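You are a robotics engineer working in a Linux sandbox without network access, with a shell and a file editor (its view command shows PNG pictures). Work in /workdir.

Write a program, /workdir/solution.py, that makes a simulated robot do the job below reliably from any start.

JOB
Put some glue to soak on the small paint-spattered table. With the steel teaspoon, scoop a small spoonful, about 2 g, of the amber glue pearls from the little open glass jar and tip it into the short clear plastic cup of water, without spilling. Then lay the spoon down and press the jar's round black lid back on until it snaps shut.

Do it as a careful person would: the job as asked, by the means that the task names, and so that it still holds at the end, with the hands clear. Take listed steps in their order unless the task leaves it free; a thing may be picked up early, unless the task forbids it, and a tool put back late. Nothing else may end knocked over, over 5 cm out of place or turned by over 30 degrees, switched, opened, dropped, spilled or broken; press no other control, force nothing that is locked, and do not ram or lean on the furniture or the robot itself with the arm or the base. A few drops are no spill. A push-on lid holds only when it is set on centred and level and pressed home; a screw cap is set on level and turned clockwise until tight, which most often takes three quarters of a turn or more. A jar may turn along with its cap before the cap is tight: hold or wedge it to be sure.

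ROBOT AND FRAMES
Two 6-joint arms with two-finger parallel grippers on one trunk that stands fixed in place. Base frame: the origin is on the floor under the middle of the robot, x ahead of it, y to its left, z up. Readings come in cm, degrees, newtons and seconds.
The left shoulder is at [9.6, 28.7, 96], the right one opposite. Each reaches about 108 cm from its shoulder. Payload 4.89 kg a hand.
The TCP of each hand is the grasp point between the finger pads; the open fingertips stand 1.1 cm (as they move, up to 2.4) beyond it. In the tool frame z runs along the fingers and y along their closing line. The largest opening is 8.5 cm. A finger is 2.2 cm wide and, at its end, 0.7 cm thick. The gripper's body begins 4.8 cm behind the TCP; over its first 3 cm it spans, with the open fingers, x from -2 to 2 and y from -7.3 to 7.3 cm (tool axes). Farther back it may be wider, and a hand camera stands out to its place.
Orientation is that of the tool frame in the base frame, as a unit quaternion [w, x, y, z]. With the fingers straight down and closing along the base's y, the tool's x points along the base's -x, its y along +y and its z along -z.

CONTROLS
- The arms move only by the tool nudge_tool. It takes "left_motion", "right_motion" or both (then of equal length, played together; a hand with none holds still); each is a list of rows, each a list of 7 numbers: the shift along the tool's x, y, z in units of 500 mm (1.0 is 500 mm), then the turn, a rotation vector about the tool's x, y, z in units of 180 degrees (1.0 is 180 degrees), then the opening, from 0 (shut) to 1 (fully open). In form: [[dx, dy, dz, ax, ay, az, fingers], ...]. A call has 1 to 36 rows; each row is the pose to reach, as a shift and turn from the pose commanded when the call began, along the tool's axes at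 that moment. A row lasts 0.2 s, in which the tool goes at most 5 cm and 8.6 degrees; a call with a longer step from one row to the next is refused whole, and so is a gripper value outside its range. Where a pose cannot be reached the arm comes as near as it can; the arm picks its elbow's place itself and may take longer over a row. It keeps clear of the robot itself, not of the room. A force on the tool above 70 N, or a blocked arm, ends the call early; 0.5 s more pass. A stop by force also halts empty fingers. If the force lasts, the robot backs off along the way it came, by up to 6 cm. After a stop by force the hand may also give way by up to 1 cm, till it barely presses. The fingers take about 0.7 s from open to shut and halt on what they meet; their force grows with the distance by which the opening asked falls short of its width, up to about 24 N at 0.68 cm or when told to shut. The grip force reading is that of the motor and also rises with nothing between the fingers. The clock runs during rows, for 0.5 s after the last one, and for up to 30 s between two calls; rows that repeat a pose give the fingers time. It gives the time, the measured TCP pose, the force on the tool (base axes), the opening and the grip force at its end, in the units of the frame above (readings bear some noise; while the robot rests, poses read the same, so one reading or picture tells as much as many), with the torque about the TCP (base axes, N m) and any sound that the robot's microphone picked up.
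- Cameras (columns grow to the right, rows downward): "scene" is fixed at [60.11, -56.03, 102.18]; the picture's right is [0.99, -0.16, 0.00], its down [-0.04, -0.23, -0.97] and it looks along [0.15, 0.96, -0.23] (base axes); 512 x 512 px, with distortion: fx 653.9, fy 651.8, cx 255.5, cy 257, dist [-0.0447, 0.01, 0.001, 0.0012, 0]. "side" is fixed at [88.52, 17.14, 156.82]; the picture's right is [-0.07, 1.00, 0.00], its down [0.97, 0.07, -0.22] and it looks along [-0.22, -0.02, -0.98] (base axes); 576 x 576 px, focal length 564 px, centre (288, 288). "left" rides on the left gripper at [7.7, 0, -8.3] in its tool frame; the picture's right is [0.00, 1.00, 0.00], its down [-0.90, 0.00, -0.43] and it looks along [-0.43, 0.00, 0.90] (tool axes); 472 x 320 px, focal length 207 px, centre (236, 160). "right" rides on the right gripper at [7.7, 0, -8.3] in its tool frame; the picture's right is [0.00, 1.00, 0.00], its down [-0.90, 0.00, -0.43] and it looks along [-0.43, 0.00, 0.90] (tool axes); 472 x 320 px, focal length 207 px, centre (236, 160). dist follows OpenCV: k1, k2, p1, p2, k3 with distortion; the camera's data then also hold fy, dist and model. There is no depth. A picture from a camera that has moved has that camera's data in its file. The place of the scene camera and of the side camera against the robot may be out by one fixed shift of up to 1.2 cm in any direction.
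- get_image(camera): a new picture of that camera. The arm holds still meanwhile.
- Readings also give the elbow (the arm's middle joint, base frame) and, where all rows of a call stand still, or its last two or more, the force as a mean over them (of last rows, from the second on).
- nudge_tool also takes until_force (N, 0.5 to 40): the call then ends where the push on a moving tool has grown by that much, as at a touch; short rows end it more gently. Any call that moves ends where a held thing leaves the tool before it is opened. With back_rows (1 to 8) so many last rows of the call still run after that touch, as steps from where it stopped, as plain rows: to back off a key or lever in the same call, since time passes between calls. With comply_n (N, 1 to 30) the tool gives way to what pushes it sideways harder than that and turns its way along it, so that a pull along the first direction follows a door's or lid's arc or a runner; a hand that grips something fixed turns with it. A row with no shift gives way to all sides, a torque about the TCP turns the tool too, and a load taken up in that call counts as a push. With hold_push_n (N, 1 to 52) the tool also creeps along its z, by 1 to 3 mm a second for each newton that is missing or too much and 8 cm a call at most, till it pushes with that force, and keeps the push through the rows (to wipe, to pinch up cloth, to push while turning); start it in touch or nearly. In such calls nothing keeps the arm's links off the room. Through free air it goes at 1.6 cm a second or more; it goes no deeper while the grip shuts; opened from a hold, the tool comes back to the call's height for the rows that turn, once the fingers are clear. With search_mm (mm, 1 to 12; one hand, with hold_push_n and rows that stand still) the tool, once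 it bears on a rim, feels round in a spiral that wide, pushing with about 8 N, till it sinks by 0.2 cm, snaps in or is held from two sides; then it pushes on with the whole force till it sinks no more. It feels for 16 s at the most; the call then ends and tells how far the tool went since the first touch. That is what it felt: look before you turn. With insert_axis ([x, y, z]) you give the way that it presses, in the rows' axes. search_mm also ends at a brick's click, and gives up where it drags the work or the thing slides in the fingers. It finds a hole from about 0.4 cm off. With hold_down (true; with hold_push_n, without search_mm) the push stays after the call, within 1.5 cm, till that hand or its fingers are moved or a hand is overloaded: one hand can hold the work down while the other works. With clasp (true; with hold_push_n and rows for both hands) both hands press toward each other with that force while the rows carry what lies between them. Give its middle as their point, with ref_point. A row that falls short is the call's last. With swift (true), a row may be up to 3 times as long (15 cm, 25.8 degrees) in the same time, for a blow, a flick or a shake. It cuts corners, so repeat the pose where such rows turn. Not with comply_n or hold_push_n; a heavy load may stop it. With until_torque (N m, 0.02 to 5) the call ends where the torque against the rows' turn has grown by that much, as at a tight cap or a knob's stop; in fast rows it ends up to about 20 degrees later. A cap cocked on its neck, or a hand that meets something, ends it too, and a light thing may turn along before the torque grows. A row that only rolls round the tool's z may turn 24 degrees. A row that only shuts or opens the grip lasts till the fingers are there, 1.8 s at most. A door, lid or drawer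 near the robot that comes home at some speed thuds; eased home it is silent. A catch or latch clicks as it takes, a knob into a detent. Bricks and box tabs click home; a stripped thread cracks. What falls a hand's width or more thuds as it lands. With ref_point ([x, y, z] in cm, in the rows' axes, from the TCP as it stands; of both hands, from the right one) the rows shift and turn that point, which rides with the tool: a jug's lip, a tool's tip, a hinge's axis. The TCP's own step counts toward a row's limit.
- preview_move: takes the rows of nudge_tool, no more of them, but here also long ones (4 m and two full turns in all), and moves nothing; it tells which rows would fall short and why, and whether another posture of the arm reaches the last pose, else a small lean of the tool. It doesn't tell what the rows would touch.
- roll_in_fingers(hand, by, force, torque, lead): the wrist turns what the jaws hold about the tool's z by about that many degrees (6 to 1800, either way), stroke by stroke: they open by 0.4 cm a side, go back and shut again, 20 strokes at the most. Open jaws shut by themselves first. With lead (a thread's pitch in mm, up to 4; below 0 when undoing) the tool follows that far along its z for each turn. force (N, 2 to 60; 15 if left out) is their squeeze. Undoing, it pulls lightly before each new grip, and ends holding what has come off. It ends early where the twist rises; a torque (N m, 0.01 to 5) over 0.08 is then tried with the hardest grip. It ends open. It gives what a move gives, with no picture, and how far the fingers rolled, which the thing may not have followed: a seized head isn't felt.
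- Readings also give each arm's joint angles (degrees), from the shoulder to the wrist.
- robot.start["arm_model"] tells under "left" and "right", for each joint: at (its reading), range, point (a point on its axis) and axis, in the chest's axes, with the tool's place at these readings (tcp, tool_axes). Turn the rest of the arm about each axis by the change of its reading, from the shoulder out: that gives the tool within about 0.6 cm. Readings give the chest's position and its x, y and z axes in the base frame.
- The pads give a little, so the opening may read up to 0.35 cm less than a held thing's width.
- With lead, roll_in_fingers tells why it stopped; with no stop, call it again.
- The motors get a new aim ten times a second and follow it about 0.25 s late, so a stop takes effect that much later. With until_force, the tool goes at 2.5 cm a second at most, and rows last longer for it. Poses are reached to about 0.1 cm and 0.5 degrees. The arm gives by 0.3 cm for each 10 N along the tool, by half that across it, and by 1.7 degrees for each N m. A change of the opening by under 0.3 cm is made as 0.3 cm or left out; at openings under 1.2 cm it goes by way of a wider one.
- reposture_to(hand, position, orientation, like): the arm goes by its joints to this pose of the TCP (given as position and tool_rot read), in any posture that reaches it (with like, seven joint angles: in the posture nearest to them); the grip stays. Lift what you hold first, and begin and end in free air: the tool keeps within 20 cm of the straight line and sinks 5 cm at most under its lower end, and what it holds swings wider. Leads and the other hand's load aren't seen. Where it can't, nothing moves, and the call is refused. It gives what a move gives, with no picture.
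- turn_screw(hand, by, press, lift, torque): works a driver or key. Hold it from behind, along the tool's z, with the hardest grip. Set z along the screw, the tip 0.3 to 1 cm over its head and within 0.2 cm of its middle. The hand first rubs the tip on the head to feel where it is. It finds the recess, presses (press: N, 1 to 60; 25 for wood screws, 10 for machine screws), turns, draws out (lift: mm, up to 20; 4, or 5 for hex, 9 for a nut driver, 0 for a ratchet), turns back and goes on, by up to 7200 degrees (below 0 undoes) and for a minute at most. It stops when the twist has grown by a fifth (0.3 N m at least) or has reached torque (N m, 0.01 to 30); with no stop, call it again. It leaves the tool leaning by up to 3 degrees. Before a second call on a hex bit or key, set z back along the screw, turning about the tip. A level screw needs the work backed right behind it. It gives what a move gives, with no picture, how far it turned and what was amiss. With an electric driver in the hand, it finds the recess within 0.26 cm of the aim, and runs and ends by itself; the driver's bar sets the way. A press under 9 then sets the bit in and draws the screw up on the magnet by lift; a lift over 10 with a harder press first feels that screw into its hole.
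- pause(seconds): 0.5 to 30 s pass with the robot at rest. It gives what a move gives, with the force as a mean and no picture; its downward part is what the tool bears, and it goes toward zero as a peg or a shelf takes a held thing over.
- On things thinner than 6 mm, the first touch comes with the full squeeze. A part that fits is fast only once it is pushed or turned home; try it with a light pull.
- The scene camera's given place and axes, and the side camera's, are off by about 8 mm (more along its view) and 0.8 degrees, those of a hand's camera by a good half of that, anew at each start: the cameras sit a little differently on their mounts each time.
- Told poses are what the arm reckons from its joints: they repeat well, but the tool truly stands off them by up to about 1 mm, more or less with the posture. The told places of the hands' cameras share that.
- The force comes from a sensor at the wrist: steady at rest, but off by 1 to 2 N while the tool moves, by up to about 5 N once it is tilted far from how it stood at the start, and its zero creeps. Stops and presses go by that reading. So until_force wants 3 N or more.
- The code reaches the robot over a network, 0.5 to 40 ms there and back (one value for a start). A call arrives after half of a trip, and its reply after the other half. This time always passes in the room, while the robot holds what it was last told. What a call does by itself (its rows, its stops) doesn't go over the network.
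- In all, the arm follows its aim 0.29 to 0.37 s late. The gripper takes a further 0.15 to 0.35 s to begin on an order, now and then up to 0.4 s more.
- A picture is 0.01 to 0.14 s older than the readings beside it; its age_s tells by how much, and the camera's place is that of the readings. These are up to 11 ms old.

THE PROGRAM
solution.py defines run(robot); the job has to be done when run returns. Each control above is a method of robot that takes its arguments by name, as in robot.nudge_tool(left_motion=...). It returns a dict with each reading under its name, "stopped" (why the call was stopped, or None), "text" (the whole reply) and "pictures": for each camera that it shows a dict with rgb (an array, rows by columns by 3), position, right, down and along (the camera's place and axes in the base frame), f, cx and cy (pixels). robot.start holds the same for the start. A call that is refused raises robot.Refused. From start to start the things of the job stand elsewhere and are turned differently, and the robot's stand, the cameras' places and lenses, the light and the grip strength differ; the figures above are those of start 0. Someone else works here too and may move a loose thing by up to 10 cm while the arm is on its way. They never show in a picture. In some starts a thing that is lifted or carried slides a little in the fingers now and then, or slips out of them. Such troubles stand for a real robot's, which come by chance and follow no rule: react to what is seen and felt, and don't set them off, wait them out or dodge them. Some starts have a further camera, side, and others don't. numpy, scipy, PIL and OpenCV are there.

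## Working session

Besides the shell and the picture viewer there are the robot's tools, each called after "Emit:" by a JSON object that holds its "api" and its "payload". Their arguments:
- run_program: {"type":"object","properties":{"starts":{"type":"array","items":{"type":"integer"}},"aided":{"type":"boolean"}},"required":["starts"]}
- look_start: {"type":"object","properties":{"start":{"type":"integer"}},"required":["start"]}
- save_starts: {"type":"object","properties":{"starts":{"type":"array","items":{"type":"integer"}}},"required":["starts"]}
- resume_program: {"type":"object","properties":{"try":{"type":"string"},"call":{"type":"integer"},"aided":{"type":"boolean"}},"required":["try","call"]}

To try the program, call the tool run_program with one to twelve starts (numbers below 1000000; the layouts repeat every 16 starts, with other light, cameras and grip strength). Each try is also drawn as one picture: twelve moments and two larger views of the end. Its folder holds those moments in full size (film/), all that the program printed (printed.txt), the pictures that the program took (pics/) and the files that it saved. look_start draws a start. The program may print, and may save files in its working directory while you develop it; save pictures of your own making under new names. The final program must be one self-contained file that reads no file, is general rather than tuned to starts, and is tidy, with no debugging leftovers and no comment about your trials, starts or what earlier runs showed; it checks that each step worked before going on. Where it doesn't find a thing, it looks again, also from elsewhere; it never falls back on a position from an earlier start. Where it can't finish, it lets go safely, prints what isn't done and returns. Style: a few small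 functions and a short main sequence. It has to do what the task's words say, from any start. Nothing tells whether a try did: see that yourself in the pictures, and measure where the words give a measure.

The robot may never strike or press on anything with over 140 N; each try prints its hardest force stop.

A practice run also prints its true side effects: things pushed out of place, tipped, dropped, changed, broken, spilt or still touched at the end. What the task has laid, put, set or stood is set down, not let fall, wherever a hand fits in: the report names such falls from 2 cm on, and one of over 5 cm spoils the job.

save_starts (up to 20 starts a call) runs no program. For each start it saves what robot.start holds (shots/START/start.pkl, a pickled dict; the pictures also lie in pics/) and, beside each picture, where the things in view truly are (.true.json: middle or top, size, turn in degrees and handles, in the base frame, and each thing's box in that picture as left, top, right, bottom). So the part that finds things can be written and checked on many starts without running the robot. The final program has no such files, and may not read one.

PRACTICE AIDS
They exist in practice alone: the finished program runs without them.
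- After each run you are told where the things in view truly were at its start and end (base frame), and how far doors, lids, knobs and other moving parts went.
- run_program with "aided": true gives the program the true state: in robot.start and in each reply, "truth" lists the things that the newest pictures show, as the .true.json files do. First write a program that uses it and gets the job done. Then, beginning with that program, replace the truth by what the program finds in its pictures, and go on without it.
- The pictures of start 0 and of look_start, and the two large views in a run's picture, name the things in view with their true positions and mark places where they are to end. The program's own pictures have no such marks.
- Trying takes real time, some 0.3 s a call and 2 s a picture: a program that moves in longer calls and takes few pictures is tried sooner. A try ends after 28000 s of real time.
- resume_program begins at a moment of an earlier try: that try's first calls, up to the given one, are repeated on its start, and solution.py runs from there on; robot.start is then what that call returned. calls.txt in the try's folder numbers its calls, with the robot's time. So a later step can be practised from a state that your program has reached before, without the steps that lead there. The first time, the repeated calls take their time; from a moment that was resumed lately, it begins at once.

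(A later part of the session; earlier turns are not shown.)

View /workdir/v.png

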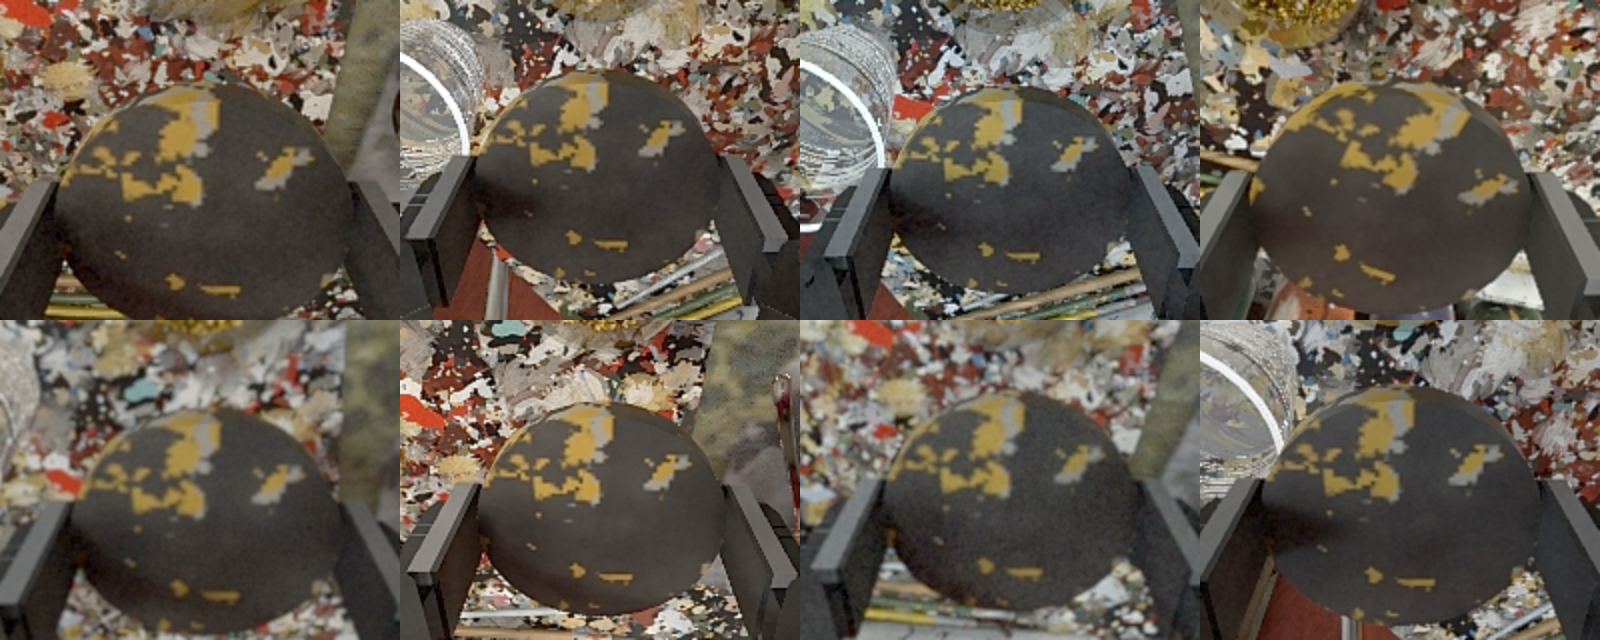

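```bash
cd /workdir && cp dev/sol.py solution.py && wc -l dev/sol.py && cat -n dev/sol.py | sed -n 1,420p
```

```text
649 dev/sol.py
     1	"""Spoon about 2 g of glue pearls into the cup of water, lay the spoon down and snap the lid onto the jar.
     2	
     3	The left arm does the work and finds everything with its own camera. Lengths are in cm, angles in degrees.
     4	"""
     5	import itertools
     6	import pickle, builtins, functools  #DBG
     7	
     8	import cv2
     9	import numpy as np
    10	from scipy.optimize import least_squares
    11	from scipy.spatial.transform import Rotation
    12	
    13	UP = np.array([0.0, 0.0, 1.0])
    14	SHOULDER = np.array([9.6, 28.7])
    15	PARK = np.array([48.0, -15.0, 108.0])   # the idle right hand waits here
    16	TABLE_GUESS = 66.0                      # only seeds the measurement of the table's height
    17	WORKSPACE = np.array([82.0, 28.0]), 24  # middle and half width of the area searched
    18	
    19	# Hand poses to look round from: x, y, z, heading, pitch.
    20	LOOKOUTS = [(72, 27, 92, 180, 0), (80, 34, 89, 250, 0), (88, 38, 90, 270, 0), (82, 40, 90, 180, 15), (84, 28, 89, 180, 0),
    21	            (86, 28, 90, 95, 0), (78, 20, 88, 110, 0), (70, 22, 88, 180, 20), (76, 26, 86, 180, -15)]
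    22	SECOND_LOOKOUTS = [(68, 36, 90, 180, 0), (74, 42, 90, 260, 0), (86, 42, 91, 230, 10), (88, 30, 90, 180, 10),
    23	                   (86, 16, 90, 130, 10), (74, 12, 90, 100, 0), (66, 16, 90, 180, 0)]
    24	
    25	# The spoon's frame: x toward the bowl, z up, origin on the surface that it lies on, under its middle.
    26	SPOON_TIP = np.array([7.0, 0.0, 1.07])
    27	SPOON_GRIP = np.array([-2.2, 0.0, 2.5])
    28	# Paths of the spoon's tip: distance beyond the vessel's middle, height over the table, pitch.
    29	CARRY = [(2.5, 10.5, 12)]
    30	DIP = [(0.0, 11.0, 30), (-0.3, 7.0, 60), (-0.3, 1.3, 60)]
    31	SWEEP = [(1.0, 1.1, 50), (2.3, 1.3, 38), (2.3, 2.8, 28), (1.9, 4.0, 26)]
    32	POUR = [(0.0, 9.3, 20), (-0.3, 8.3, 35), (-0.3, 7.5, 50), (-0.3, 7.3, 65), (-0.3, 7.3, 80)]
    33	FILL = 1.3, 1.72                        # pearls reaching this far from the tip weigh about 2 g
    34	
    35	
    36	class Unfinished(Exception):
    37	    """A step of the job cannot be completed."""
    38	
    39	
    40	class Slipped(Exception):
    41	    """The held thing has left the fingers."""
    42	
    43	
    44	# ---------------------------------------------------------------- seeing
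    45	
    46	def blur(image, sigma):
    47	    return cv2.GaussianBlur(image, (0, 0), sigma)
    48	
    49	
    50	def slopes(image, sigma):
    51	    """Gradient of log brightness per channel, as complex numbers (down + i * right)."""
    52	    level = blur(np.log(image + 20), sigma)
    53	    return np.gradient(level, axis=0) + 1j * np.gradient(level, axis=1)
    54	
    55	
    56	def sample(image, pixels):
    57	    pixels = pixels.astype(np.float32)
    58	    return np.concatenate([cv2.remap(image, pixels[i:i + 30000], None, cv2.INTER_LINEAR)
    59	                           for i in range(0, len(pixels), 30000)])
    60	
    61	
    62	class Camera:
    63	    """The hand camera when it took a picture; `fix` is the shift and turn of its mount."""
    64	
    65	    def __init__(self, picture, fix):
    66	        axes = np.array([picture['right'], picture['down'], picture['along']]).T
    67	        self.origin = picture['position'] + axes @ fix[:3]
    68	        self.axes = axes @ Rotation.from_rotvec(fix[3:6]).as_matrix()
    69	        self.focal = picture['f']
    70	        self.middle = np.array([picture['cx'], picture['cy']]) - 0.5
    71	
    72	    def project(self, points):
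    73	        q = (points - self.origin) @ self.axes
    74	        return q[..., :2] / np.maximum(q[..., 2:], 0.1) * self.focal + self.middle
    75	
    76	    def on_plane(self, pixels, z):
    77	        rays = np.c_[(pixels - self.middle) / self.focal, np.ones(len(pixels))] @ self.axes.T
    78	        return self.origin + rays * ((z - self.origin[2]) / rays[:, 2:])
    79	
    80	
    81	class View(Camera):
    82	    """A picture, less the rows that the fingers reach into, with the directions of its edges."""
    83	
    84	    def __init__(self, picture, fix):
    85	        super().__init__(picture, fix)
    86	        self.rgb = picture['rgb'].astype(np.float32)
    87	        self.clear = np.zeros(self.rgb.shape[:2], np.float32)
    88	        self.clear[2:185, 2:-2] = 1
    89	        s = slopes(self.rgb, 0.7)
    90	        edges = (s ** 2).mean(axis=2) / (blur((np.abs(s) ** 2).mean(axis=2), 1.5) + 0.04 ** 2) * self.clear
    91	        self.edges = np.dstack([edges.real, edges.imag, self.clear]).astype(np.float32)
    92	
    93	
    94	def calibrate(pictures):
    95	    """The camera's fix and the table's height at which the table's pattern agrees in all pictures."""
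    96	    sift = cv2.SIFT_create(1000, contrastThreshold=0.02, enable_precise_upscale=True)
    97	    marks = [sift.detectAndCompute(cv2.cvtColor(p['rgb'], cv2.COLOR_RGB2GRAY), None) for p in pictures]
    98	    pairs = []
    99	    for i, j in itertools.combinations(range(len(pictures)), 2):
   100	        matches = cv2.BFMatcher().knnMatch(marks[i][1], marks[j][1], k=2)
   101	        spots = [marks[i][0][a.queryIdx].pt + marks[j][0][a.trainIdx].pt for a, b in matches if a.distance < 0.75 * b.distance]
   102	        pairs.append((i, j, np.reshape(spots, (-1, 4))))
   103	
   104	    def misfit(x):
   105	        cameras = [Camera(p, x) for p in pictures]
   106	        return np.concatenate([cameras[i].on_plane(spots[:, :2], x[6]) - cameras[j].on_plane(spots[:, 2:], x[6])
   107	                               for i, j, spots in pairs])[:, :2]
   108	
   109	    x = np.r_[np.zeros(6), TABLE_GUESS]
   110	    for scale in (0.5, 0.1, 0.04):
   111	        near = np.linalg.norm(misfit(x), axis=1) < 8 * scale
   112	        if near.sum() < 200:
   113	            raise Unfinished('the table top was not found')
   114	        x = least_squares(lambda x: misfit(x)[near].ravel(), x, loss='cauchy', f_scale=scale, x_scale='jac').x
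   115	    return x[:6], x[6]
   116	
   117	
   118	def top_map(views, feature, centre, half, cell, z):
   119	    """A feature of the views as seen from above on the plane at height z, averaged; and each cell's x, y."""
   120	    steps = np.arange(-half, half, cell)
   121	    x, y = np.meshgrid(centre[0] + steps, centre[1] + steps, indexing='ij')
   122	    total = count = 0
   123	    for view in views:
   124	        pixels = view.project(np.dstack([x, y, np.full_like(x, z)]))
   125	        seen = sample(view.clear, pixels)
   126	        total, count = total + feature(sample(view.rgb, pixels), cell) * seen, count + seen
   127	    return (total / np.maximum(count, min(len(views), 3))).astype(np.float32), np.dstack([x, y])
   128	
   129	
   130	def white_line(image, cell):
   131	    level = np.log(image.min(axis=2) + 20)
   132	    window = np.ones((2 * round(0.45 / cell) + 1,) * 2)
   133	    return np.minimum(cv2.morphologyEx(level, cv2.MORPH_TOPHAT, window), 0.6) * (level > 4.6)
   134	
   135	
   136	def amber(image, cell):
   137	    r, g, b = blur(image, 0.08 / cell).transpose(2, 0, 1)
   138	    return np.clip(((g - b) / (g + b + 10) - 0.25) * 5, 0, 1) * (r > g) * (r < 1.9 * g)
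   139	
   140	
   141	def plain_dark(image, cell):
   142	    busy = blur(np.abs(slopes(image, 0.06 / cell)).mean(axis=2), 0.1 / cell) / cell
   143	    tint = np.ptp(image, axis=2) / (image.mean(axis=2) + 20)
   144	    return np.exp(-(busy / 0.5) ** 2 - (tint / 0.25) ** 2 - (image.mean(axis=2) / 90) ** 4)
   145	
   146	
   147	def detail(image, cell):
   148	    level = blur(np.log(image + 20), 0.1 / cell)
   149	    return (level - blur(level, 1 / cell)).transpose(2, 0, 1)
   150	
   151	
   152	def edge_match(views, outlines):
   153	    """How well edges in the views run along each of the outlines (outlines x points x 3)."""
   154	    total = count = 0
   155	    for view in views:
   156	        pixels = view.project(outlines)
   157	        du, dv = np.moveaxis(np.gradient(pixels, axis=1), 2, 0)
   158	        real, imag, seen = np.moveaxis(sample(view.edges, pixels), 2, 0)
   159	        total += ((real * (du * du - dv * dv) - imag * 2 * du * dv) / (du * du + dv * dv + 1e-9)).mean(axis=1)
   160	        count += seen.mean(axis=1)
   161	    return np.maximum(total, 0) / np.maximum(count, 0.7 * min(len(views), 3))
   162	
   163	
   164	def climb(score, tries, spread):
   165	    """The best parameters and their score, by a narrowing random search about the best tries."""
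   166	    rng = np.random.default_rng(0)
   167	    for scale in (1, 1, 0.5, 0.25, 0.1):
   168	        best = tries[np.argsort(-score(tries))[:30]]
   169	        tries = np.vstack([best, *(best + rng.normal(size=(30, *best.shape)) * spread * scale)])
   170	    scores = score(tries)
   171	    return tries[scores.argmax()], scores.max()
   172	
   173	
   174	def circles(centres, radius, z):
   175	    ring = radius * np.exp(1j * np.linspace(0, 2 * np.pi, 90))
   176	    return np.dstack([centres[:, :1] + ring.real, centres[:, 1:] + ring.imag, np.full((len(centres), 90), z)])
   177	
   178	
   179	# Round things: what marks them, its height, rings (from, to, weight) to weigh it by, sharp rims (radius, height).
   180	ROUND = {'cup': (white_line, 7.85, [(3.5, 3.9, 1), (3.0, 3.35, -0.5), (4.05, 4.4, -0.5)], [(3.5, 7.85), (3.88, 7.85)]),
   181	         'jar': (amber, 2.3, [(1.0, 2.95, 0.7), (3.05, 4.0, -0.7)], [(3.38, 5.0), (3.3, 4.9), (3.22, 4.8)]),
   182	         'lid': (plain_dark, 1.1, [(1.5, 3.4, 1), (3.5, 4.6, -2)], [(3.57, 1.05)])}
   183	
   184	
   185	def find_round(views, name, table, centre, reach):
   186	    """The x, y of the cup, jar or lid within reach of centre, or None."""
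   187	    feature, height, rings, rims = ROUND[name]
   188	    cell = 0.15 if reach > 8 else 0.08
   189	    field, places = top_map(views, feature, centre, reach + 5, cell, table + height)
   190	    n = int(5 / cell)
   191	    radius = np.hypot(*np.mgrid[-n:n + 1, -n:n + 1]) * cell
   192	    bands = [(np.clip(np.minimum(radius - a, b - radius) / cell + 0.5, 0, 1), weight) for a, b, weight in rings]
   193	    score = cv2.filter2D(field, -1, sum(band * weight / band.sum() for band, weight in bands))[n:-n, n:-n]
   194	    rough = places[n:-n, n:-n][np.unravel_index(score.argmax(), score.shape)]
   195	    print('(%s %.2f)' % (name, score.max()), end=' ')  #DBG
   196	    if score.max() < 0.17:
   197	        return None
   198	
   199	    def fit(tries):
   200	        match = np.mean([edge_match(views, circles(tries, r, table + z)) for r, z in rims], axis=0)
   201	        return match * np.exp(-((tries - rough) ** 2).sum(axis=1) / 2)
   202	
   203	    return climb(fit, rough[None], 0.2)[0]
   204	
   205	
   206	def spoon_outline():
   207	    """One side of the handle and the rim of the bowl, in the spoon's frame."""
   208	    u, t = np.linspace(-6.9, 2.5, 25), np.linspace(2.85, -2.85, 40)
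   209	    side = np.c_[u, np.interp(u, [-4, -1, 2.5], [0.38, 0.26, 0.2]), np.interp(u, [-7, -4, -1, 1, 2.5], [0.2, 0.37, 1.07, 1.4, 1.4])]
   210	    return side, np.c_[4.68 + 2.29 * np.cos(t), np.sin(t) * (1.41 - 0.14 * np.cos(t)), np.full(40, SPOON_TIP[2])]
   211	
   212	
   213	def spoon_match(views, place):
   214	    """How well the spoon's outline shows when `place` maps its points to each try."""
   215	    side, rim = spoon_outline()
   216	    handle = (edge_match(views, place(side)) + edge_match(views, place(side * [1, -1, 1]))) / 2
   217	    return np.sqrt(handle * edge_match(views, place(rim)))
   218	
   219	
   220	def lying(poses, z):
   221	    """Maps points of the spoon to where they are if it lies at these poses (x, y, heading)."""
   222	    def place(points):
   223	        flat = (points[:, 0] + 1j * points[:, 1]) * np.exp(1j * np.radians(poses[:, 2:])) + poses[:, :1] + 1j * poses[:, 1:2]
   224	        return np.dstack([flat.real, flat.imag, np.broadcast_to(points[:, 2] + z, flat.shape)])
   225	    return place
   226	
   227	
   228	def find_spoon(views, table, centre, reach):
   229	    """The spoon's x, y and heading, or None. Being a mirror, it looks different from each place; paint does not."""
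   230	    cell, z = 0.15, table + 0.3
   231	    mean, places = top_map(views, detail, centre, reach + 9, cell, z)
   232	    square, _ = top_map(views, lambda image, cell: detail(image, cell) ** 2, centre, reach + 9, cell, z)
   233	    shine = blur(np.log(np.maximum(square - mean ** 2, 0).mean(axis=0) + 0.04 ** 2) / 2, 1)
   234	    u, t = np.linspace(-6.6, 1.8, 8), np.exp(1j * np.linspace(-2.4, 2.4, 8))
   235	    probes = np.r_[u, u + 1.3j * (-1) ** np.arange(8), 4.8 + 1.4 * t.real + 0.7j * t.imag, 4.8 + 3.2 * t.real + 2.4j * t.imag]
   236	
   237	    def contrast(poses):
   238	        cells = (lying(poses, z)(np.c_[probes.real, probes.imag, np.zeros(32)])[..., :2] - places[0, 0]) / cell
   239	        handle, beside, bowl, around = sample(shine, cells[..., ::-1]).reshape(-1, 4, 8).mean(axis=2).T
   240	        return np.sqrt(np.maximum(handle - beside, 0) * np.maximum(bowl - around, 0))
   241	
   242	    steps = np.arange(-reach, reach, 0.5)
   243	    tries = np.stack(np.meshgrid(centre[0] + steps, centre[1] + steps, np.arange(0, 360, 6)), axis=-1).reshape(-1, 3)
   244	    tries = tries[np.argsort(-np.concatenate([contrast(part) for part in np.array_split(tries, 30)]))[:4000]]
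   245	    pose, score = climb(lambda poses: np.sqrt(contrast(poses) * spoon_match(views, lying(poses, z))), tries, [0.3, 0.3, 2])
   246	    print('  spoon', np.round(pose, 2), 'score %.2f' % score)  #DBG
   247	    return pose if score > 0.5 else None
   248	
   249	
   250	# ---------------------------------------------------------------- moving
   251	
   252	def turned(heading, pitch=0.0):
   253	    return Rotation.from_euler('ZY', [heading, pitch], degrees=True)
   254	
   255	
   256	def downward(heading, pitch=0.0):
   257	    """The fingers down and the camera toward the heading; pitch lowers the camera's side."""
   258	    return turned(heading, pitch) * Rotation.from_euler('x', 180, degrees=True)
   259	
   260	
   261	class Arm:
   262	    """One arm with its camera. A pose is a position and a rotation of the TCP."""
   263	
   264	    def __init__(self, robot, side):
   265	        self.robot, self.side = robot, side
   266	        self.opening, self.holding, self.fix = 1.0, False, np.zeros(6)
   267	        self.read(robot.start)
   268	        self.shots = []  #DBG
   269	
   270	    def read(self, reply):
   271	        self.position = np.array(reply[self.side + '_position'], float)
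   272	        self.rotation = Rotation.from_quat(np.roll(reply[self.side + '_tool_rot'], -1))
   273	        self.width, self.text = reply[self.side + '_width'], reply['text']
   274	
   275	    def rows(self, poses):
   276	        back = self.rotation.inv()
   277	        rows = [np.r_[back.apply(p - self.position) / 50, (back * r).as_rotvec() / np.pi, self.opening].tolist() for p, r in poses]
   278	        return {self.side + '_motion': rows}
   279	
   280	    def send(self, poses, **options):
   281	        reply = self.robot.nudge_tool(**self.rows(poses), **options)
   282	        self.read(reply)
   283	        if reply['stopped'] and not options: print('  STOP', reply['stopped'], self.position)  #DBG
   284	        if self.holding and self.width < 0.2:
   285	            self.holding = False
   286	            raise Slipped
   287	        return reply['stopped']
   288	
   289	    def path(self, stations, step, turn):
   290	        poses = [(self.position, self.rotation)]
   291	        for position, rotation in stations:
   292	            p, r = poses[-1]
   293	            twist = (r.inv() * rotation).as_rotvec()
   294	            n = int(max(np.linalg.norm(position - p) / step, np.degrees(np.linalg.norm(twist)) / turn)) + 1
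   295	            poses += [(p + (position - p) * k / n, r * Rotation.from_rotvec(twist * k / n)) for k in range(1, n + 1)]
   296	        return poses[1:] + poses[-1:]
   297	
   298	    def go(self, *stations, step=3.5, turn=7.0):
   299	        """Move through free air in straight lines."""
   300	        poses, size = self.path(stations, step, turn), min(36, int(170 / turn))
   301	        for i in range(0, len(poses), size):
   302	            stopped = self.send(poses[i:i + size])
   303	            if stopped and 'left the tool' in stopped:
   304	                if self.holding:
   305	                    self.holding = False
   306	                    raise Slipped
   307	                return self.go(stations[-1], step=step, turn=turn)
   308	            if stopped:
   309	                raise Unfinished('the arm was stopped: ' + stopped)
   310	
   311	    def feel(self, position, force=4.0, step=0.3):
   312	        """Move straight toward the position; True if something was touched on the way."""
   313	        step = max(step, np.linalg.norm(position - self.position) / 33)
   314	        return bool(self.send(self.path([(position, self.rotation)], step, 5), until_force=force))
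   315	
   316	    def rise(self, height, **speed):
   317	        self.go((self.position + height * UP, self.rotation), **speed)
   318	
   319	    def fingers(self, opening):
   320	        self.opening, self.holding = opening, False
   321	        self.send([(self.position, self.rotation)] * 5)
   322	
   323	    def press(self, force, **options):
   324	        self.send([(self.position, self.rotation)] * 10, hold_push_n=force, **options)
   325	
   326	    def reaches(self, *poses):
   327	        return 'fall short' not in self.robot.preview_move(**self.rows(poses))['text']
   328	
   329	    def picture(self, tag=''):
   330	        picture = self.robot.get_image(camera=self.side)['pictures'][self.side]
   331	        self.shots.append((tag, picture, self.position, self.rotation, self.width))  #DBG
   332	        return picture
   333	
   334	    def look(self, *stations, tag='', **speed):
   335	        if stations:
   336	            self.go(*stations, **speed)
   337	        return View(self.picture(tag), self.fix)
   338	
   339	
   340	def headings(centre, others, footprint, gap):
   341	    """Headings of the hand over centre, best first: its footprint keeps the gap to the others, its camera faces the robot."""
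   342	    def cost(heading):
   343	        points = complex(*centre) + footprint * np.exp(1j * np.radians(heading))
   344	        return abs(heading - 180) / 60 - min([gap] + [np.abs(points - complex(*other)).min() for other in others])
   345	    return sorted(range(100, 261, 5), key=cost)
   346	
   347	
   348	# ---------------------------------------------------------------- the job
   349	
   350	class Job:
   351	    def __init__(self, robot):
   352	        self.arm = Arm(robot, 'left')
   353	        self.table = None     # its height
   354	        self.hub = None       # free air over the table, for large turns
   355	        self.at = {}          # where the things were last seen
   356	        self.grip = None      # the TCP's pose in the frame of the held spoon
   357	        self.bed = None       # the place of the spoon's frame where it lay, and its heading
   358	
   359	    def above(self, xy, height):
   360	        return np.array([xy[0], xy[1], self.table + height])
   361	
   362	    def go_to_hub(self):
   363	        """Ends with the camera toward the shoulder, from where the wrist turns equally far both ways."""
   364	        arm = self.arm
   365	        if arm.position[2] < self.hub[2] - 1:
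   366	            arm.rise(self.hub[2] - arm.position[2])
   367	        facing = np.angle(complex(*SHOULDER - self.hub[:2]), deg=True)
   368	        arm.go((self.hub, arm.rotation), (self.hub, downward(facing)))
   369	
   370	    def survey(self, *names):
   371	        """Look over the table, from a second set of places too if need be, and note where the named things are."""
   372	        pictures = []
   373	        if self.hub is not None:
   374	            self.go_to_hub()
   375	        for lookouts in (LOOKOUTS, SECOND_LOOKOUTS):
   376	            for *position, heading, pitch in lookouts:
   377	                self.arm.go((np.array(position, float), downward(heading, pitch)))
   378	                pictures.append(self.arm.picture('survey'))
   379	            if self.table is None:
   380	                self.arm.fix, self.table = calibrate(pictures)
   381	                print('fix', np.round(self.arm.fix[:3], 2), np.round(np.degrees(self.arm.fix[3:]), 2), round(self.table, 2))  #DBG
   382	            views = [View(picture, self.arm.fix) for picture in pictures[-len(lookouts):]]
   383	            for name in names:
   384	                self.at[name] = (find_spoon(views, self.table, *WORKSPACE) if name == 'spoon' else
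   385	                                 find_round(views, name, self.table, *WORKSPACE))
   386	            names = [name for name in names if self.at[name] is None]
   387	            if not names:
   388	                return
   389	        raise Unfinished('not found: ' + ', '.join(names))
   390	
   391	    def find_things(self):
   392	        self.survey('spoon', 'jar', 'cup', 'lid')
   393	        self.hub = self.above([np.mean([place[0] for place in self.at.values()]) - 2, self.at['spoon'][1] - 2], 13)
   394	
   395	    def locate(self, name, stations, **speed):
   396	        """Look at a round thing from the stations(xy), following it until it is seen where it is expected."""
   397	        for _ in range(5):
   398	            views = [self.arm.look(pose, tag=name, **speed) for pose in stations(self.at[name])]
   399	            found = find_round(views, name, self.table, self.at[name], 3)
   400	            if found is None:
   401	                found = find_round(views, name, self.table, self.at[name], 12)
   402	            if found is None:
   403	                self.survey(name)
   404	                continue
   405	            moved, self.at[name] = np.linalg.norm(found - self.at[name]), found
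   406	            print('locate', name, np.round(found, 2), 'moved %.2f' % moved)  #DBG
   407	            if moved < 1:
   408	                return found
   409	        raise Unfinished('the %s does not stay in view' % name)
   410	
   411	    # ---- spoon
   412	
   413	    def spoon_poses(self, pose):
   414	        """Two looking poses over a spoon and the pose to grip it in. The wrist leans away from the back of the table."""
   415	        x, y, heading = pose
   416	        grip = self.above((x, y), 0.3) + turned(heading).apply(SPOON_GRIP)
   417	        upright = downward(heading, -2 - 7 * np.cos(np.radians(heading)))
   418	        leaning = Rotation.from_euler('y', -20, degrees=True) * downward(heading)
   419	        return [(grip + leaning.apply([0, 0, -back]), leaning) for back in (10, 4.5)] + [(grip, upright)]
   420	
```

```bash
cd /workdir && cat -n dev/sol.py | sed -n 420,900p
```

```text
   420	
   421	    def reachable_heading(self, pose):
   422	        """The heading nearest to the spoon's that the wrist can turn to from the hub."""
   423	        for heading in pose[2] + np.array([0, -3, 3, -6, 6, -9, 9, -12, 12]):
   424	            if all(self.arm.reaches((self.hub, downward(h)), *self.spoon_poses((*pose[:2], h))) for h in (heading - 2, heading + 2)):
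   425	                return heading
   426	        raise Unfinished('the spoon is out of reach')
   427	
   428	    def try_spoon(self):
   429	        """One go at gripping the spoon where it was last seen."""
   430	        arm, pose = self.arm, self.at['spoon']
   431	        arm.opening = 0.35
   432	        self.go_to_hub()
   433	        heading = self.reachable_heading(pose)
   434	        offset = heading - pose[2]
   435	        arm.go((self.hub, downward(heading)))
   436	        for stage in (0, 1):
   437	            view = arm.look(self.spoon_poses(pose + [0, 0, offset])[stage], tag='spoon')
   438	            pose, score = climb(lambda poses: spoon_match([view], lying(poses, self.table + 0.3)), pose[None], [0.3, 0.3, 1.5])
   439	            print('spoon look', np.round(pose, 2), 'score %.2f' % score, 'offset %.0f' % ((offset + 180) % 360 - 180))  #DBG
   440	            if score < 0.45:
   441	                arm.go(self.spoon_poses(pose + [0, 0, offset])[0])
   442	                return False
   443	        self.at['spoon'] = pose + [0, 0, offset]
   444	        grip, upright = self.spoon_poses(self.at['spoon'])[2]
   445	        arm.go((grip + 1.2 * UP, upright), step=1.5, turn=4)
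   446	        touched = arm.feel(grip - 1.2 * UP)
   447	        print('touch', touched, np.round(arm.position - grip, 2))  #DBG
   448	        if touched and arm.position[2] < grip[2] + 0.4:
   449	            arm.rise(0.15)
   450	            arm.fingers(0)
   451	            print('width', arm.width)  #DBG
   452	            if 0.4 < arm.width < 1.2:
   453	                arm.holding = True
   454	                frame = turned(self.at['spoon'][2])
   455	                self.grip = SPOON_GRIP, frame.inv() * arm.rotation
   456	                self.bed = arm.position - frame.apply(SPOON_GRIP), self.at['spoon'][2]
   457	                self.leave_spoon_place()
   458	                return self.see_held_spoon() is not None
   459	            arm.fingers(0.35)
   460	        self.leave_spoon_place()
   461	        return False
   462	
   463	    def leave_spoon_place(self):
   464	        self.arm.rise(1.5, step=0.5)
   465	        self.arm.go(*self.spoon_poses(self.at['spoon'])[1::-1], step=1.5, turn=4)
   466	        self.go_to_hub()
   467	
   468	    def take_spoon(self):
   469	        for _ in range(4):
   470	            if self.try_spoon():
   471	                return
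   472	            self.survey('spoon')
   473	        raise Unfinished('the spoon could not be picked up')
   474	
   475	    def see_held_spoon(self):
   476	        """Measure anew how the spoon sits in the fingers; returns how far from the tip pearls fill its bowl."""
   477	        arm, (grip, tool) = self.arm, self.grip
   478	        view = arm.look(tag='held')
   479	
   480	        def held(tries):
   481	            twists = (arm.rotation * tool.inv() * Rotation.from_euler('YZ', tries[:, 1:], degrees=True)).as_matrix()
   482	            return lambda points: arm.position + (points - grip - tries[:, None, :1] * [1, 0, 0]) @ twists.transpose(0, 2, 1)
   483	
   484	        def fit(tries):
   485	            side, rim = spoon_outline()
   486	            parts = [rim[:20], rim[20:], side[17:], side[17:] * [1, -1, 1]]
   487	            match = np.average([edge_match([view], held(tries)(part)) for part in parts], axis=0, weights=[2, 2, 1, 1])
   488	            return match * np.exp(-((tries / [4, 40, 12]) ** 2).sum(axis=1))
   489	
   490	        unmoved = np.zeros((1, 3))
   491	        slip, score = climb(fit, unmoved, [0.3, 3, 1])
   492	        old, raw = fit(unmoved)[0], slip  #DBG
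   493	        if score > max(0.6, 1.25 * fit(unmoved)[0]):
   494	            self.grip = grip + [slip[0], 0, 0], Rotation.from_euler('YZ', slip[1:], degrees=True).inv() * tool
   495	        else:
   496	            slip = unmoved[0]
   497	        along, across = np.meshgrid(np.arange(0.2, 3.4, 0.05), np.linspace(-0.6, 0.6, 25))
   498	        points = held(slip[None])(SPOON_TIP + np.c_[-along.ravel(), across.ravel(), np.zeros(along.size)])
   499	        pearls = amber(sample(view.rgb, view.project(points).reshape(*along.shape, 2)), 0.05)
   500	        fill = 3.2 * np.minimum(2 * blur(pearls, 2), 1).mean()
   501	        print('held', np.round(raw, 1), '*' * int(slip.any()), '%.2f/%.2f fill %.2f' % (score, old, fill), arm.width)  #DBG
   502	        u, v = np.meshgrid(np.arange(-2.2, 2.2, 0.05), np.arange(-1.4, 1.4, 0.05))  #DBG
   503	        points = held(slip[None])(np.c_[u.ravel() + 4.8, v.ravel(), np.full(u.size, SPOON_TIP[2])])  #DBG
   504	        self.bowls = getattr(self, 'bowls', []) + [sample(view.rgb, view.project(points).reshape(*u.shape, 2))]  #DBG
   505	        return fill
   506	
   507	    def tip_poses(self, xy, heading, path):
   508	        """TCP poses that lead the tip of the held spoon along a path over the vessel at xy."""
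   509	        grip, tool = self.grip
   510	        return [(self.above(xy, height) + turned(heading).apply([ahead, 0, 0]) + turned(heading, pitch).apply(grip - SPOON_TIP),
   511	                 turned(heading, pitch) * tool) for ahead, height, pitch in path]
   512	
   513	    def tip_heading(self, name, others, path):
   514	        for heading in headings(self.at[name], [self.at[other] for other in others], np.arange(-13, 17), 9):
   515	            if self.arm.reaches(*self.tip_poses(self.at[name], heading, path)):
   516	                return heading
   517	        raise Unfinished('the %s is out of reach' % name)
   518	
   519	    def try_scoop(self):
   520	        """One stroke through the pearls; what is too much is tipped back, a little at a time. True if the rest is right."""
   521	        arm = self.arm
   522	        self.locate('cup', lambda xy: [(self.above(xy + [3, 7], 18), downward(180))])
   523	        jar = self.locate('jar', lambda xy: [(self.above(xy + [4, side], 15), downward(180)) for side in (-7, 7)])
   524	        self.see_held_spoon()
   525	        heading = self.tip_heading('jar', ['cup'], DIP + SWEEP)
   526	        print('scoop heading', heading)  #DBG
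   527	        over, start, bottom = self.tip_poses(jar, heading, DIP)
   528	        arm.go(over, start)
   529	        if arm.feel(bottom[0], step=0.5):
   530	            print('dip touched', np.round(arm.position - bottom[0], 2))  #DBG
   531	            arm.go(start, over, step=1.5)
   532	            return False
   533	        arm.go(*self.tip_poses(jar, heading, SWEEP), step=0.5, turn=2.5)
   534	        for pitch in np.arange(38, 58, 2):
   535	            arm.go(*self.tip_poses(jar, heading, [(1.5, 4.0, pitch)]), step=1, turn=1.5)
   536	            arm.go(*self.tip_poses(jar, heading, [(1.5, 5.5, 25), (2.0, 7.5, 15)]), step=1, turn=3)
   537	            print('pitch', pitch, end=' ')  #DBG
   538	            fill = self.see_held_spoon()
   539	            if fill < FILL[1]:
   540	                break
   541	            arm.go(*self.tip_poses(jar, heading, [(1.5, 5.5, 25)]), step=1, turn=3)
   542	        done = FILL[0] < fill < FILL[1]
   543	        if not done:
   544	            arm.go(*self.tip_poses(jar, heading, [(1.5, 5.5, 25), (0.0, 4.5, 50), (0.0, 4.5, 75), (0.0, 8.0, 50)]), step=1, turn=4)
   545	        arm.go(*self.tip_poses(jar, heading, CARRY), step=1, turn=3)
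   546	        return done
   547	
   548	    def scoop(self):
   549	        if not any(self.try_scoop() for _ in range(6)):
   550	            raise Unfinished('no spoonful of the right size was scooped')
   551	
   552	    def pour(self):
   553	        arm = self.arm
   554	        heading = self.tip_heading('cup', [], CARRY + POUR)
   555	        cup = self.locate('cup', lambda xy: self.tip_poses(xy, heading, CARRY), step=1.2, turn=3)
   556	        self.see_held_spoon()
   557	        arm.go(*self.tip_poses(cup, heading, POUR), step=0.7, turn=3)
   558	        arm.go(*self.tip_poses(cup, heading, [(0.0, 10, 60), (1.0, 11, 35)] + CARRY))
   559	        self.see_held_spoon()
   560	
   561	    def lay_spoon(self):
   562	        arm, (origin, heading) = self.arm, self.bed
   563	        self.go_to_hub()
   564	        arm.go((self.hub, downward(heading)), *self.spoon_poses(self.at['spoon'])[:2])
   565	        grip, tool = self.grip
   566	        rest = origin + turned(heading).apply(grip)
   567	        arm.go((rest + 1.2 * UP, turned(heading) * tool), step=1.5, turn=4)
   568	        touched = arm.feel(rest - 0.8 * UP, force=3)
   569	        print('lay', touched, np.round(arm.position - rest, 2))  #DBG
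   570	        arm.fingers(0.35)
   571	        self.leave_spoon_place()
   572	
   573	    # ---- lid
   574	
   575	    def lid_heading(self, name, others, height):
   576	        for heading in headings(self.at[name], [self.at[other] for other in others], 1j * np.arange(-7.5, 8), 6.5):
   577	            if self.arm.reaches(*[(self.above(self.at[name], h), downward(heading)) for h in (12, height)]):
   578	                return heading
   579	        raise Unfinished('the %s is out of reach' % name)
   580	
   581	    def take_lid(self):
   582	        arm = self.arm
   583	        arm.opening = 1.0
   584	        heading = self.lid_heading('lid', ['jar', 'cup'], 1)
   585	        back = turned(heading).apply([1, 0, 0])[:2]
   586	        lid = self.locate('lid', lambda xy: [(self.above(xy - 2 * back, 11), downward(heading))])
   587	        arm.go((self.above(lid, 10), downward(heading)), (self.above(lid, 3), downward(heading)))
   588	        touched = arm.feel(self.above(lid, 0.3))
   589	        print('lid touch', touched, np.round(arm.position - self.above(lid, 0), 2), 'heading', heading)  #DBG
   590	        arm.rise(0.6)
   591	        arm.fingers(0.75)
   592	        print('width', arm.width)  #DBG
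   593	        arm.holding = True
   594	        self.lid_offset = arm.rotation.inv().apply(self.above(lid, 0) - arm.position)
   595	        arm.rise(10, step=1.5)
   596	
   597	    def set_lid(self):
   598	        arm = self.arm
   599	        heading = self.lid_heading('jar', ['cup'], 5)
   600	        rotation, back = downward(heading), turned(heading).apply([1, 0, 0])[:2]
   601	        jar = self.locate('jar', lambda xy: [(self.above(xy - 7 * back, 11.5), rotation)])
   602	        offset = rotation.apply([self.lid_offset[0], 0, 0])
   603	        arm.go((self.above(jar, 11) - offset, rotation), (self.above(jar, 7.8) - offset, rotation), step=1.5)
   604	        touched = arm.feel(self.above(jar, 5) - offset, force=3, step=0.2)
   605	        gap = lambda: arm.position[2] - self.lid_offset[2] - self.table
   606	        print('set', touched, np.round(arm.position - self.above(jar, 0), 2), 'gap %.2f' % gap(), 'heading', heading, arm.width)  #DBG
   607	        for search in (3, 3, 5):
   608	            if gap() > 4.7:
   609	                arm.press(9, search_mm=search)
   610	                print('search', search, np.round(arm.position - self.above(jar, 0), 2), 'gap %.2f' % gap(), 'snap' in arm.text)  #DBG
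   611	        self.at['jar'] = (arm.position + offset)[:2]
   612	        arm.fingers(1.0)
   613	        arm.rise(4)
   614	
   615	    def press_lid(self):
   616	        arm = self.arm
   617	        arm.fingers(0)
   618	        arm.go((self.above(self.at['jar'], 9), arm.rotation))
   619	        touched = arm.feel(self.above(self.at['jar'], 6.5))
   620	        print('top', touched, np.round(arm.position[2] - self.table, 2))  #DBG
   621	        for force in (20, 35, 50):
   622	            arm.press(force)
   623	            print('press', force, np.round(arm.position[2] - self.table, 2), 'snap' in arm.text)  #DBG
   624	            if 'snap' in arm.text:
   625	                break
   626	        arm.rise(6)
   627	        arm.look((self.above(self.at['jar'], 13), arm.rotation), tag='end')  #DBG
   628	
   629	
   630	def run(robot):
   631	    globals()['print'] = functools.partial(builtins.print, file=open('log.txt', 'w'), flush=True)  #DBG
   632	    Arm(robot, 'right').go((PARK, downward(180)))
   633	    job = Job(robot)
   634	    try:
   635	        job.find_things()
   636	        job.take_spoon()
   637	        job.scoop()
   638	        job.pour()
   639	        job.lay_spoon()
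   640	        job.take_lid()
   641	        job.set_lid()
   642	        job.press_lid()
   643	        job.go_to_hub()
   644	    except Unfinished as problem:
   645	        print('Not done:', problem)
   646	    except Slipped:  #DBG
   647	        print('SLIPPED', job.arm.text); job.arm.look(tag='slipped')  #DBG
   648	    finally:  #DBG
   649	        pickle.dump((job.arm.shots, job.arm.fix, job.table, getattr(job, 'bowls', [])), open('shots.pkl', 'wb'))  #DBG
```

```bash
cd /workdir && ls dev runs && cat dev/b4.py && cat dev/t9.py && cat dev/e2.py && cat dev/e6.py
```

```text
dev:
D.pkl
b1.py
b2.py
b3.py
b4.py
base.py
bed.py
cal0.py
calall.py
count.py
count2.py
e1.py
e2.py
e3.py
e4.py
e5.py
e6.py
exp1.py
exp2.py
exp3.py
exp4.py
exp5.py
exp6.py
exp7.py
grid.py
held.py
lay.py
meas.py
meas2.py
ov.py
per.py
runs
shots.py
show.py
sol.py
sol_v1.py
t1.py
t2.py
t3.py
t4.py
t5.py
t6.py
t7.py
t8.py
t9.py
x0.npy

runs:
002_start0
003_start0
004_start0
005_start0
006_start0
007_start0
008_start0
009_start0
010_start17
010_start18
010_start19
010_start20
010_start21
010_start22
010_start23
010_start27
011_start24
011_start25
011_start26
011_start28
011_start29
011_start30
011_start31
012_start32
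013_start32
014_start32
015_start32
016_start32
017_start32
018_start32
019_start32
020_start33
020_start34
020_start35
020_start36
020_start37
020_start38
020_start39
020_start40
021_start38
022_start38
023_start41
023_start42
023_start43
023_start44
023_start45
023_start46
023_start47
023_start48
024_start33
024_start36
024_start43
024_start45
024_start46
024_start47
025_start45
from b3 import *
import time
D=load()
side,rim=spoon_outline(); C=np.array([4.7,0,SPOON_TIP[2]])
def track(fr,fix,grip,tool,mode,idx):
    p,R=fr[-1][1:3]; S=np.array([fr[i][0]['rgb'] for i in idx],np.float32)
    view=View(dict(fr[-1][0],rgb=S.mean(0)),fix)
    V=S.std(0).mean(2)
    if mode[0]=='n': M=V/(blur(V,6)+2)
    elif mode[0]=='s': M=V/(V+15)*3
    elif mode[0]=='l': M=V/15
    def held(tries):
        twists = (R * tool.inv() * Rotation.from_euler('YZ', tries[:, 1:], degrees=True)).as_matrix()
        return lambda points: p + (points - grip - tries[:, None, :1] * [1, 0, 0]) @ twists.transpose(0, 2, 1)
    def fit(tries):
        h=held(tries); g=lambda k: sample(M,view.project(h(C+(rim-C)*k))).mean(1)
        s=sum(g(1+d)-g(1-d) for d in (.04,.1,.25))/3
        if 'e' in mode: s=s+.5*edge_match([view],h(rim))
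        return s
    tries=np.stack(np.meshgrid(np.arange(-2,2.1,.2),np.arange(-15,16,2.),[0.]),-1).reshape(-1,3)
    x,sc=climb(fit,tries,[.1,1,.5])
    return held(x[None]),x,sc
for mode,idx in (('n',range(4)),('s',range(4)),('l',range(4)),('ne',range(4)),('se',range(4)),('se',(0,1,2)),('se',(0,2,3)),('se',(0,2))):
    E=[];t0=time.time()
    for r,tag,fr,fix,t in D:
        tool=downward(0,{'33':5}.get(r,-8.7))
        h,x,sc=track(fr,fix,SPOON_GRIP,tool,mode,idx)
        p,R=fr[-1][1:3]
        e=R.inv().apply(h(SPOON_TIP[None])[0,0]-place(p,R,t)(SPOON_TIP[None])[0]); E.append(np.r_[e,sc,x[1]-{'33':5}.get(r,-8.7)-t[3]])
        if mode=='se' and idx==range(4) and (tag in('','cup','empty','low44')): print('  ',r,tag,E[-1])
    E=np.array(E); print(mode,idx,'mean',E.mean(0),'std',E.std(0),'max',np.abs(E).max(0),'minscore %.2f'%E[:,3].min(),'%.2fs'%((time.time()-t0)/len(D)))
import sys,pickle,glob; sys.path.insert(0,'dev')
from sol import *
np.set_printoptions(suppress=True,precision=2,linewidth=200)
ims=[]
for r in sorted(glob.glob('runs/02[23]_*')):
    sh,fix,z,_=pickle.load(open(r+'/shots.pkl','rb'))
    for s in sh:
        if s[0]=='jar' and s[4]>6:
            v=View(s[1],fix); p,R=s[2],s[3]; out=[]
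            for rad,dz in((3.65,1.65),(3.57,.6)):
                t=np.linspace(-.9,.9,40); arc=np.c_[rad*np.cos(t),rad*np.sin(t),np.full(40,dz)]
                f=lambda tries: edge_match([v],p+(arc+tries[:,None]*[1,1,0])@R.as_matrix().T)
                x,sc=climb(f,np.c_[np.arange(-1.5,1.5,.1),np.zeros((30,2))],[.1,.1,0]); out.append('%s %.2f'%(x[:2],sc))
            print(r,out); ims.append(cv2.resize((255*(s[1]['rgb'][110:270,136:336,::-1]/255)**.6).astype(np.uint8),None,fx=2,fy=2))
cv2.imwrite('v.png',np.vstack([np.hstack(ims[:4]),np.hstack(ims[4:8])]))

def run(robot):
    job = Job(robot); arm = job.arm
    arm.fix = np.r_[.2, .12, -.6, np.radians([.12, 0, 0])]; job.table = 66.06
    arm.opening = 0; job.grip = SPOON_GRIP + [-.14, 0, 0], downward(0, -8.3 - 1.6)
    job.see_held_spoon()
    jar = np.array([77.65, 20.93]); P = lambda path, xy=jar: job.tip_poses(xy, 180, path)
    for theta, spot in zip((36, 36, 36, 36, 36, 36), ((83, 30.5), (83, 35), (83, 39.5), (90, 30.5), (90, 35), (90, 39.5))):
        arm.go(*P([(0, 11, 30), (-.3, 7, 60)]))
        arm.go(*P([(-.3, 1.3, 60)]), step=.5)
        arm.go(*P([(1.0, 1.1, 50), (2.3, 1.3, 38), (2.3, 2.8, 28), (1.9, 4.0, 26)]), step=.5, turn=2.5)
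        arm.go(*P([(1.5, 4.0, theta)]), turn=1.5)
        arm.go(*P([(1.5, 5.5, 25), (2, 9, 12)]), step=1, turn=3)
        job.see_held_spoon()
        spot = np.array(spot)
        arm.go(*P([(2, 10, 15)], np.array([82, 32])), step=1.5)
        job.see_held_spoon()
        arm.go(*P([(2, 6, 25), (2, 1.2, 30)], spot), step=1.5)
        arm.go(*P([(2.3, 1.0, 42), (0, 0.9, 52), (-2, .9, 62), (-2.3, 1.2, 75)], spot), step=.4, turn=2.5)
        arm.go(*P([(0, 9, 50)], spot))
        arm.look((np.r_[spot + [4, 4], 74], downward(180, 10)), tag='count')
    pickle.dump((job.arm.shots, job.arm.fix, job.table, job.bowls[2::2]), open('shots.pkl', 'wb'))

def run(robot):
    job = Job(robot); arm = job.arm; job.table = 66.05; arm.opening = 0
    job.grip = SPOON_GRIP, downward(0, -9)
    cup = np.array([77.6, 10.5])
    arm.go(*job.tip_poses(cup, 180, POUR), step=0.7, turn=3)
    arm.go(*job.tip_poses(cup, 180, [(0.0, 10, 60), (1.0, 11, 35)] + CARRY))
    ims = []
    for xy in ((76, 17), (72, 19), (80, 19), (74, 28)):
        arm.go((np.array([*xy, 79.]), downward(180, -10))); ims.append(arm.picture()['rgb'][..., ::-1])
    cv2.imwrite('look.png', cv2.resize(np.vstack([np.hstack(ims[:2]), np.hstack(ims[2:])]), None, fx=2, fy=2, interpolation=cv2.INTER_CUBIC))
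```

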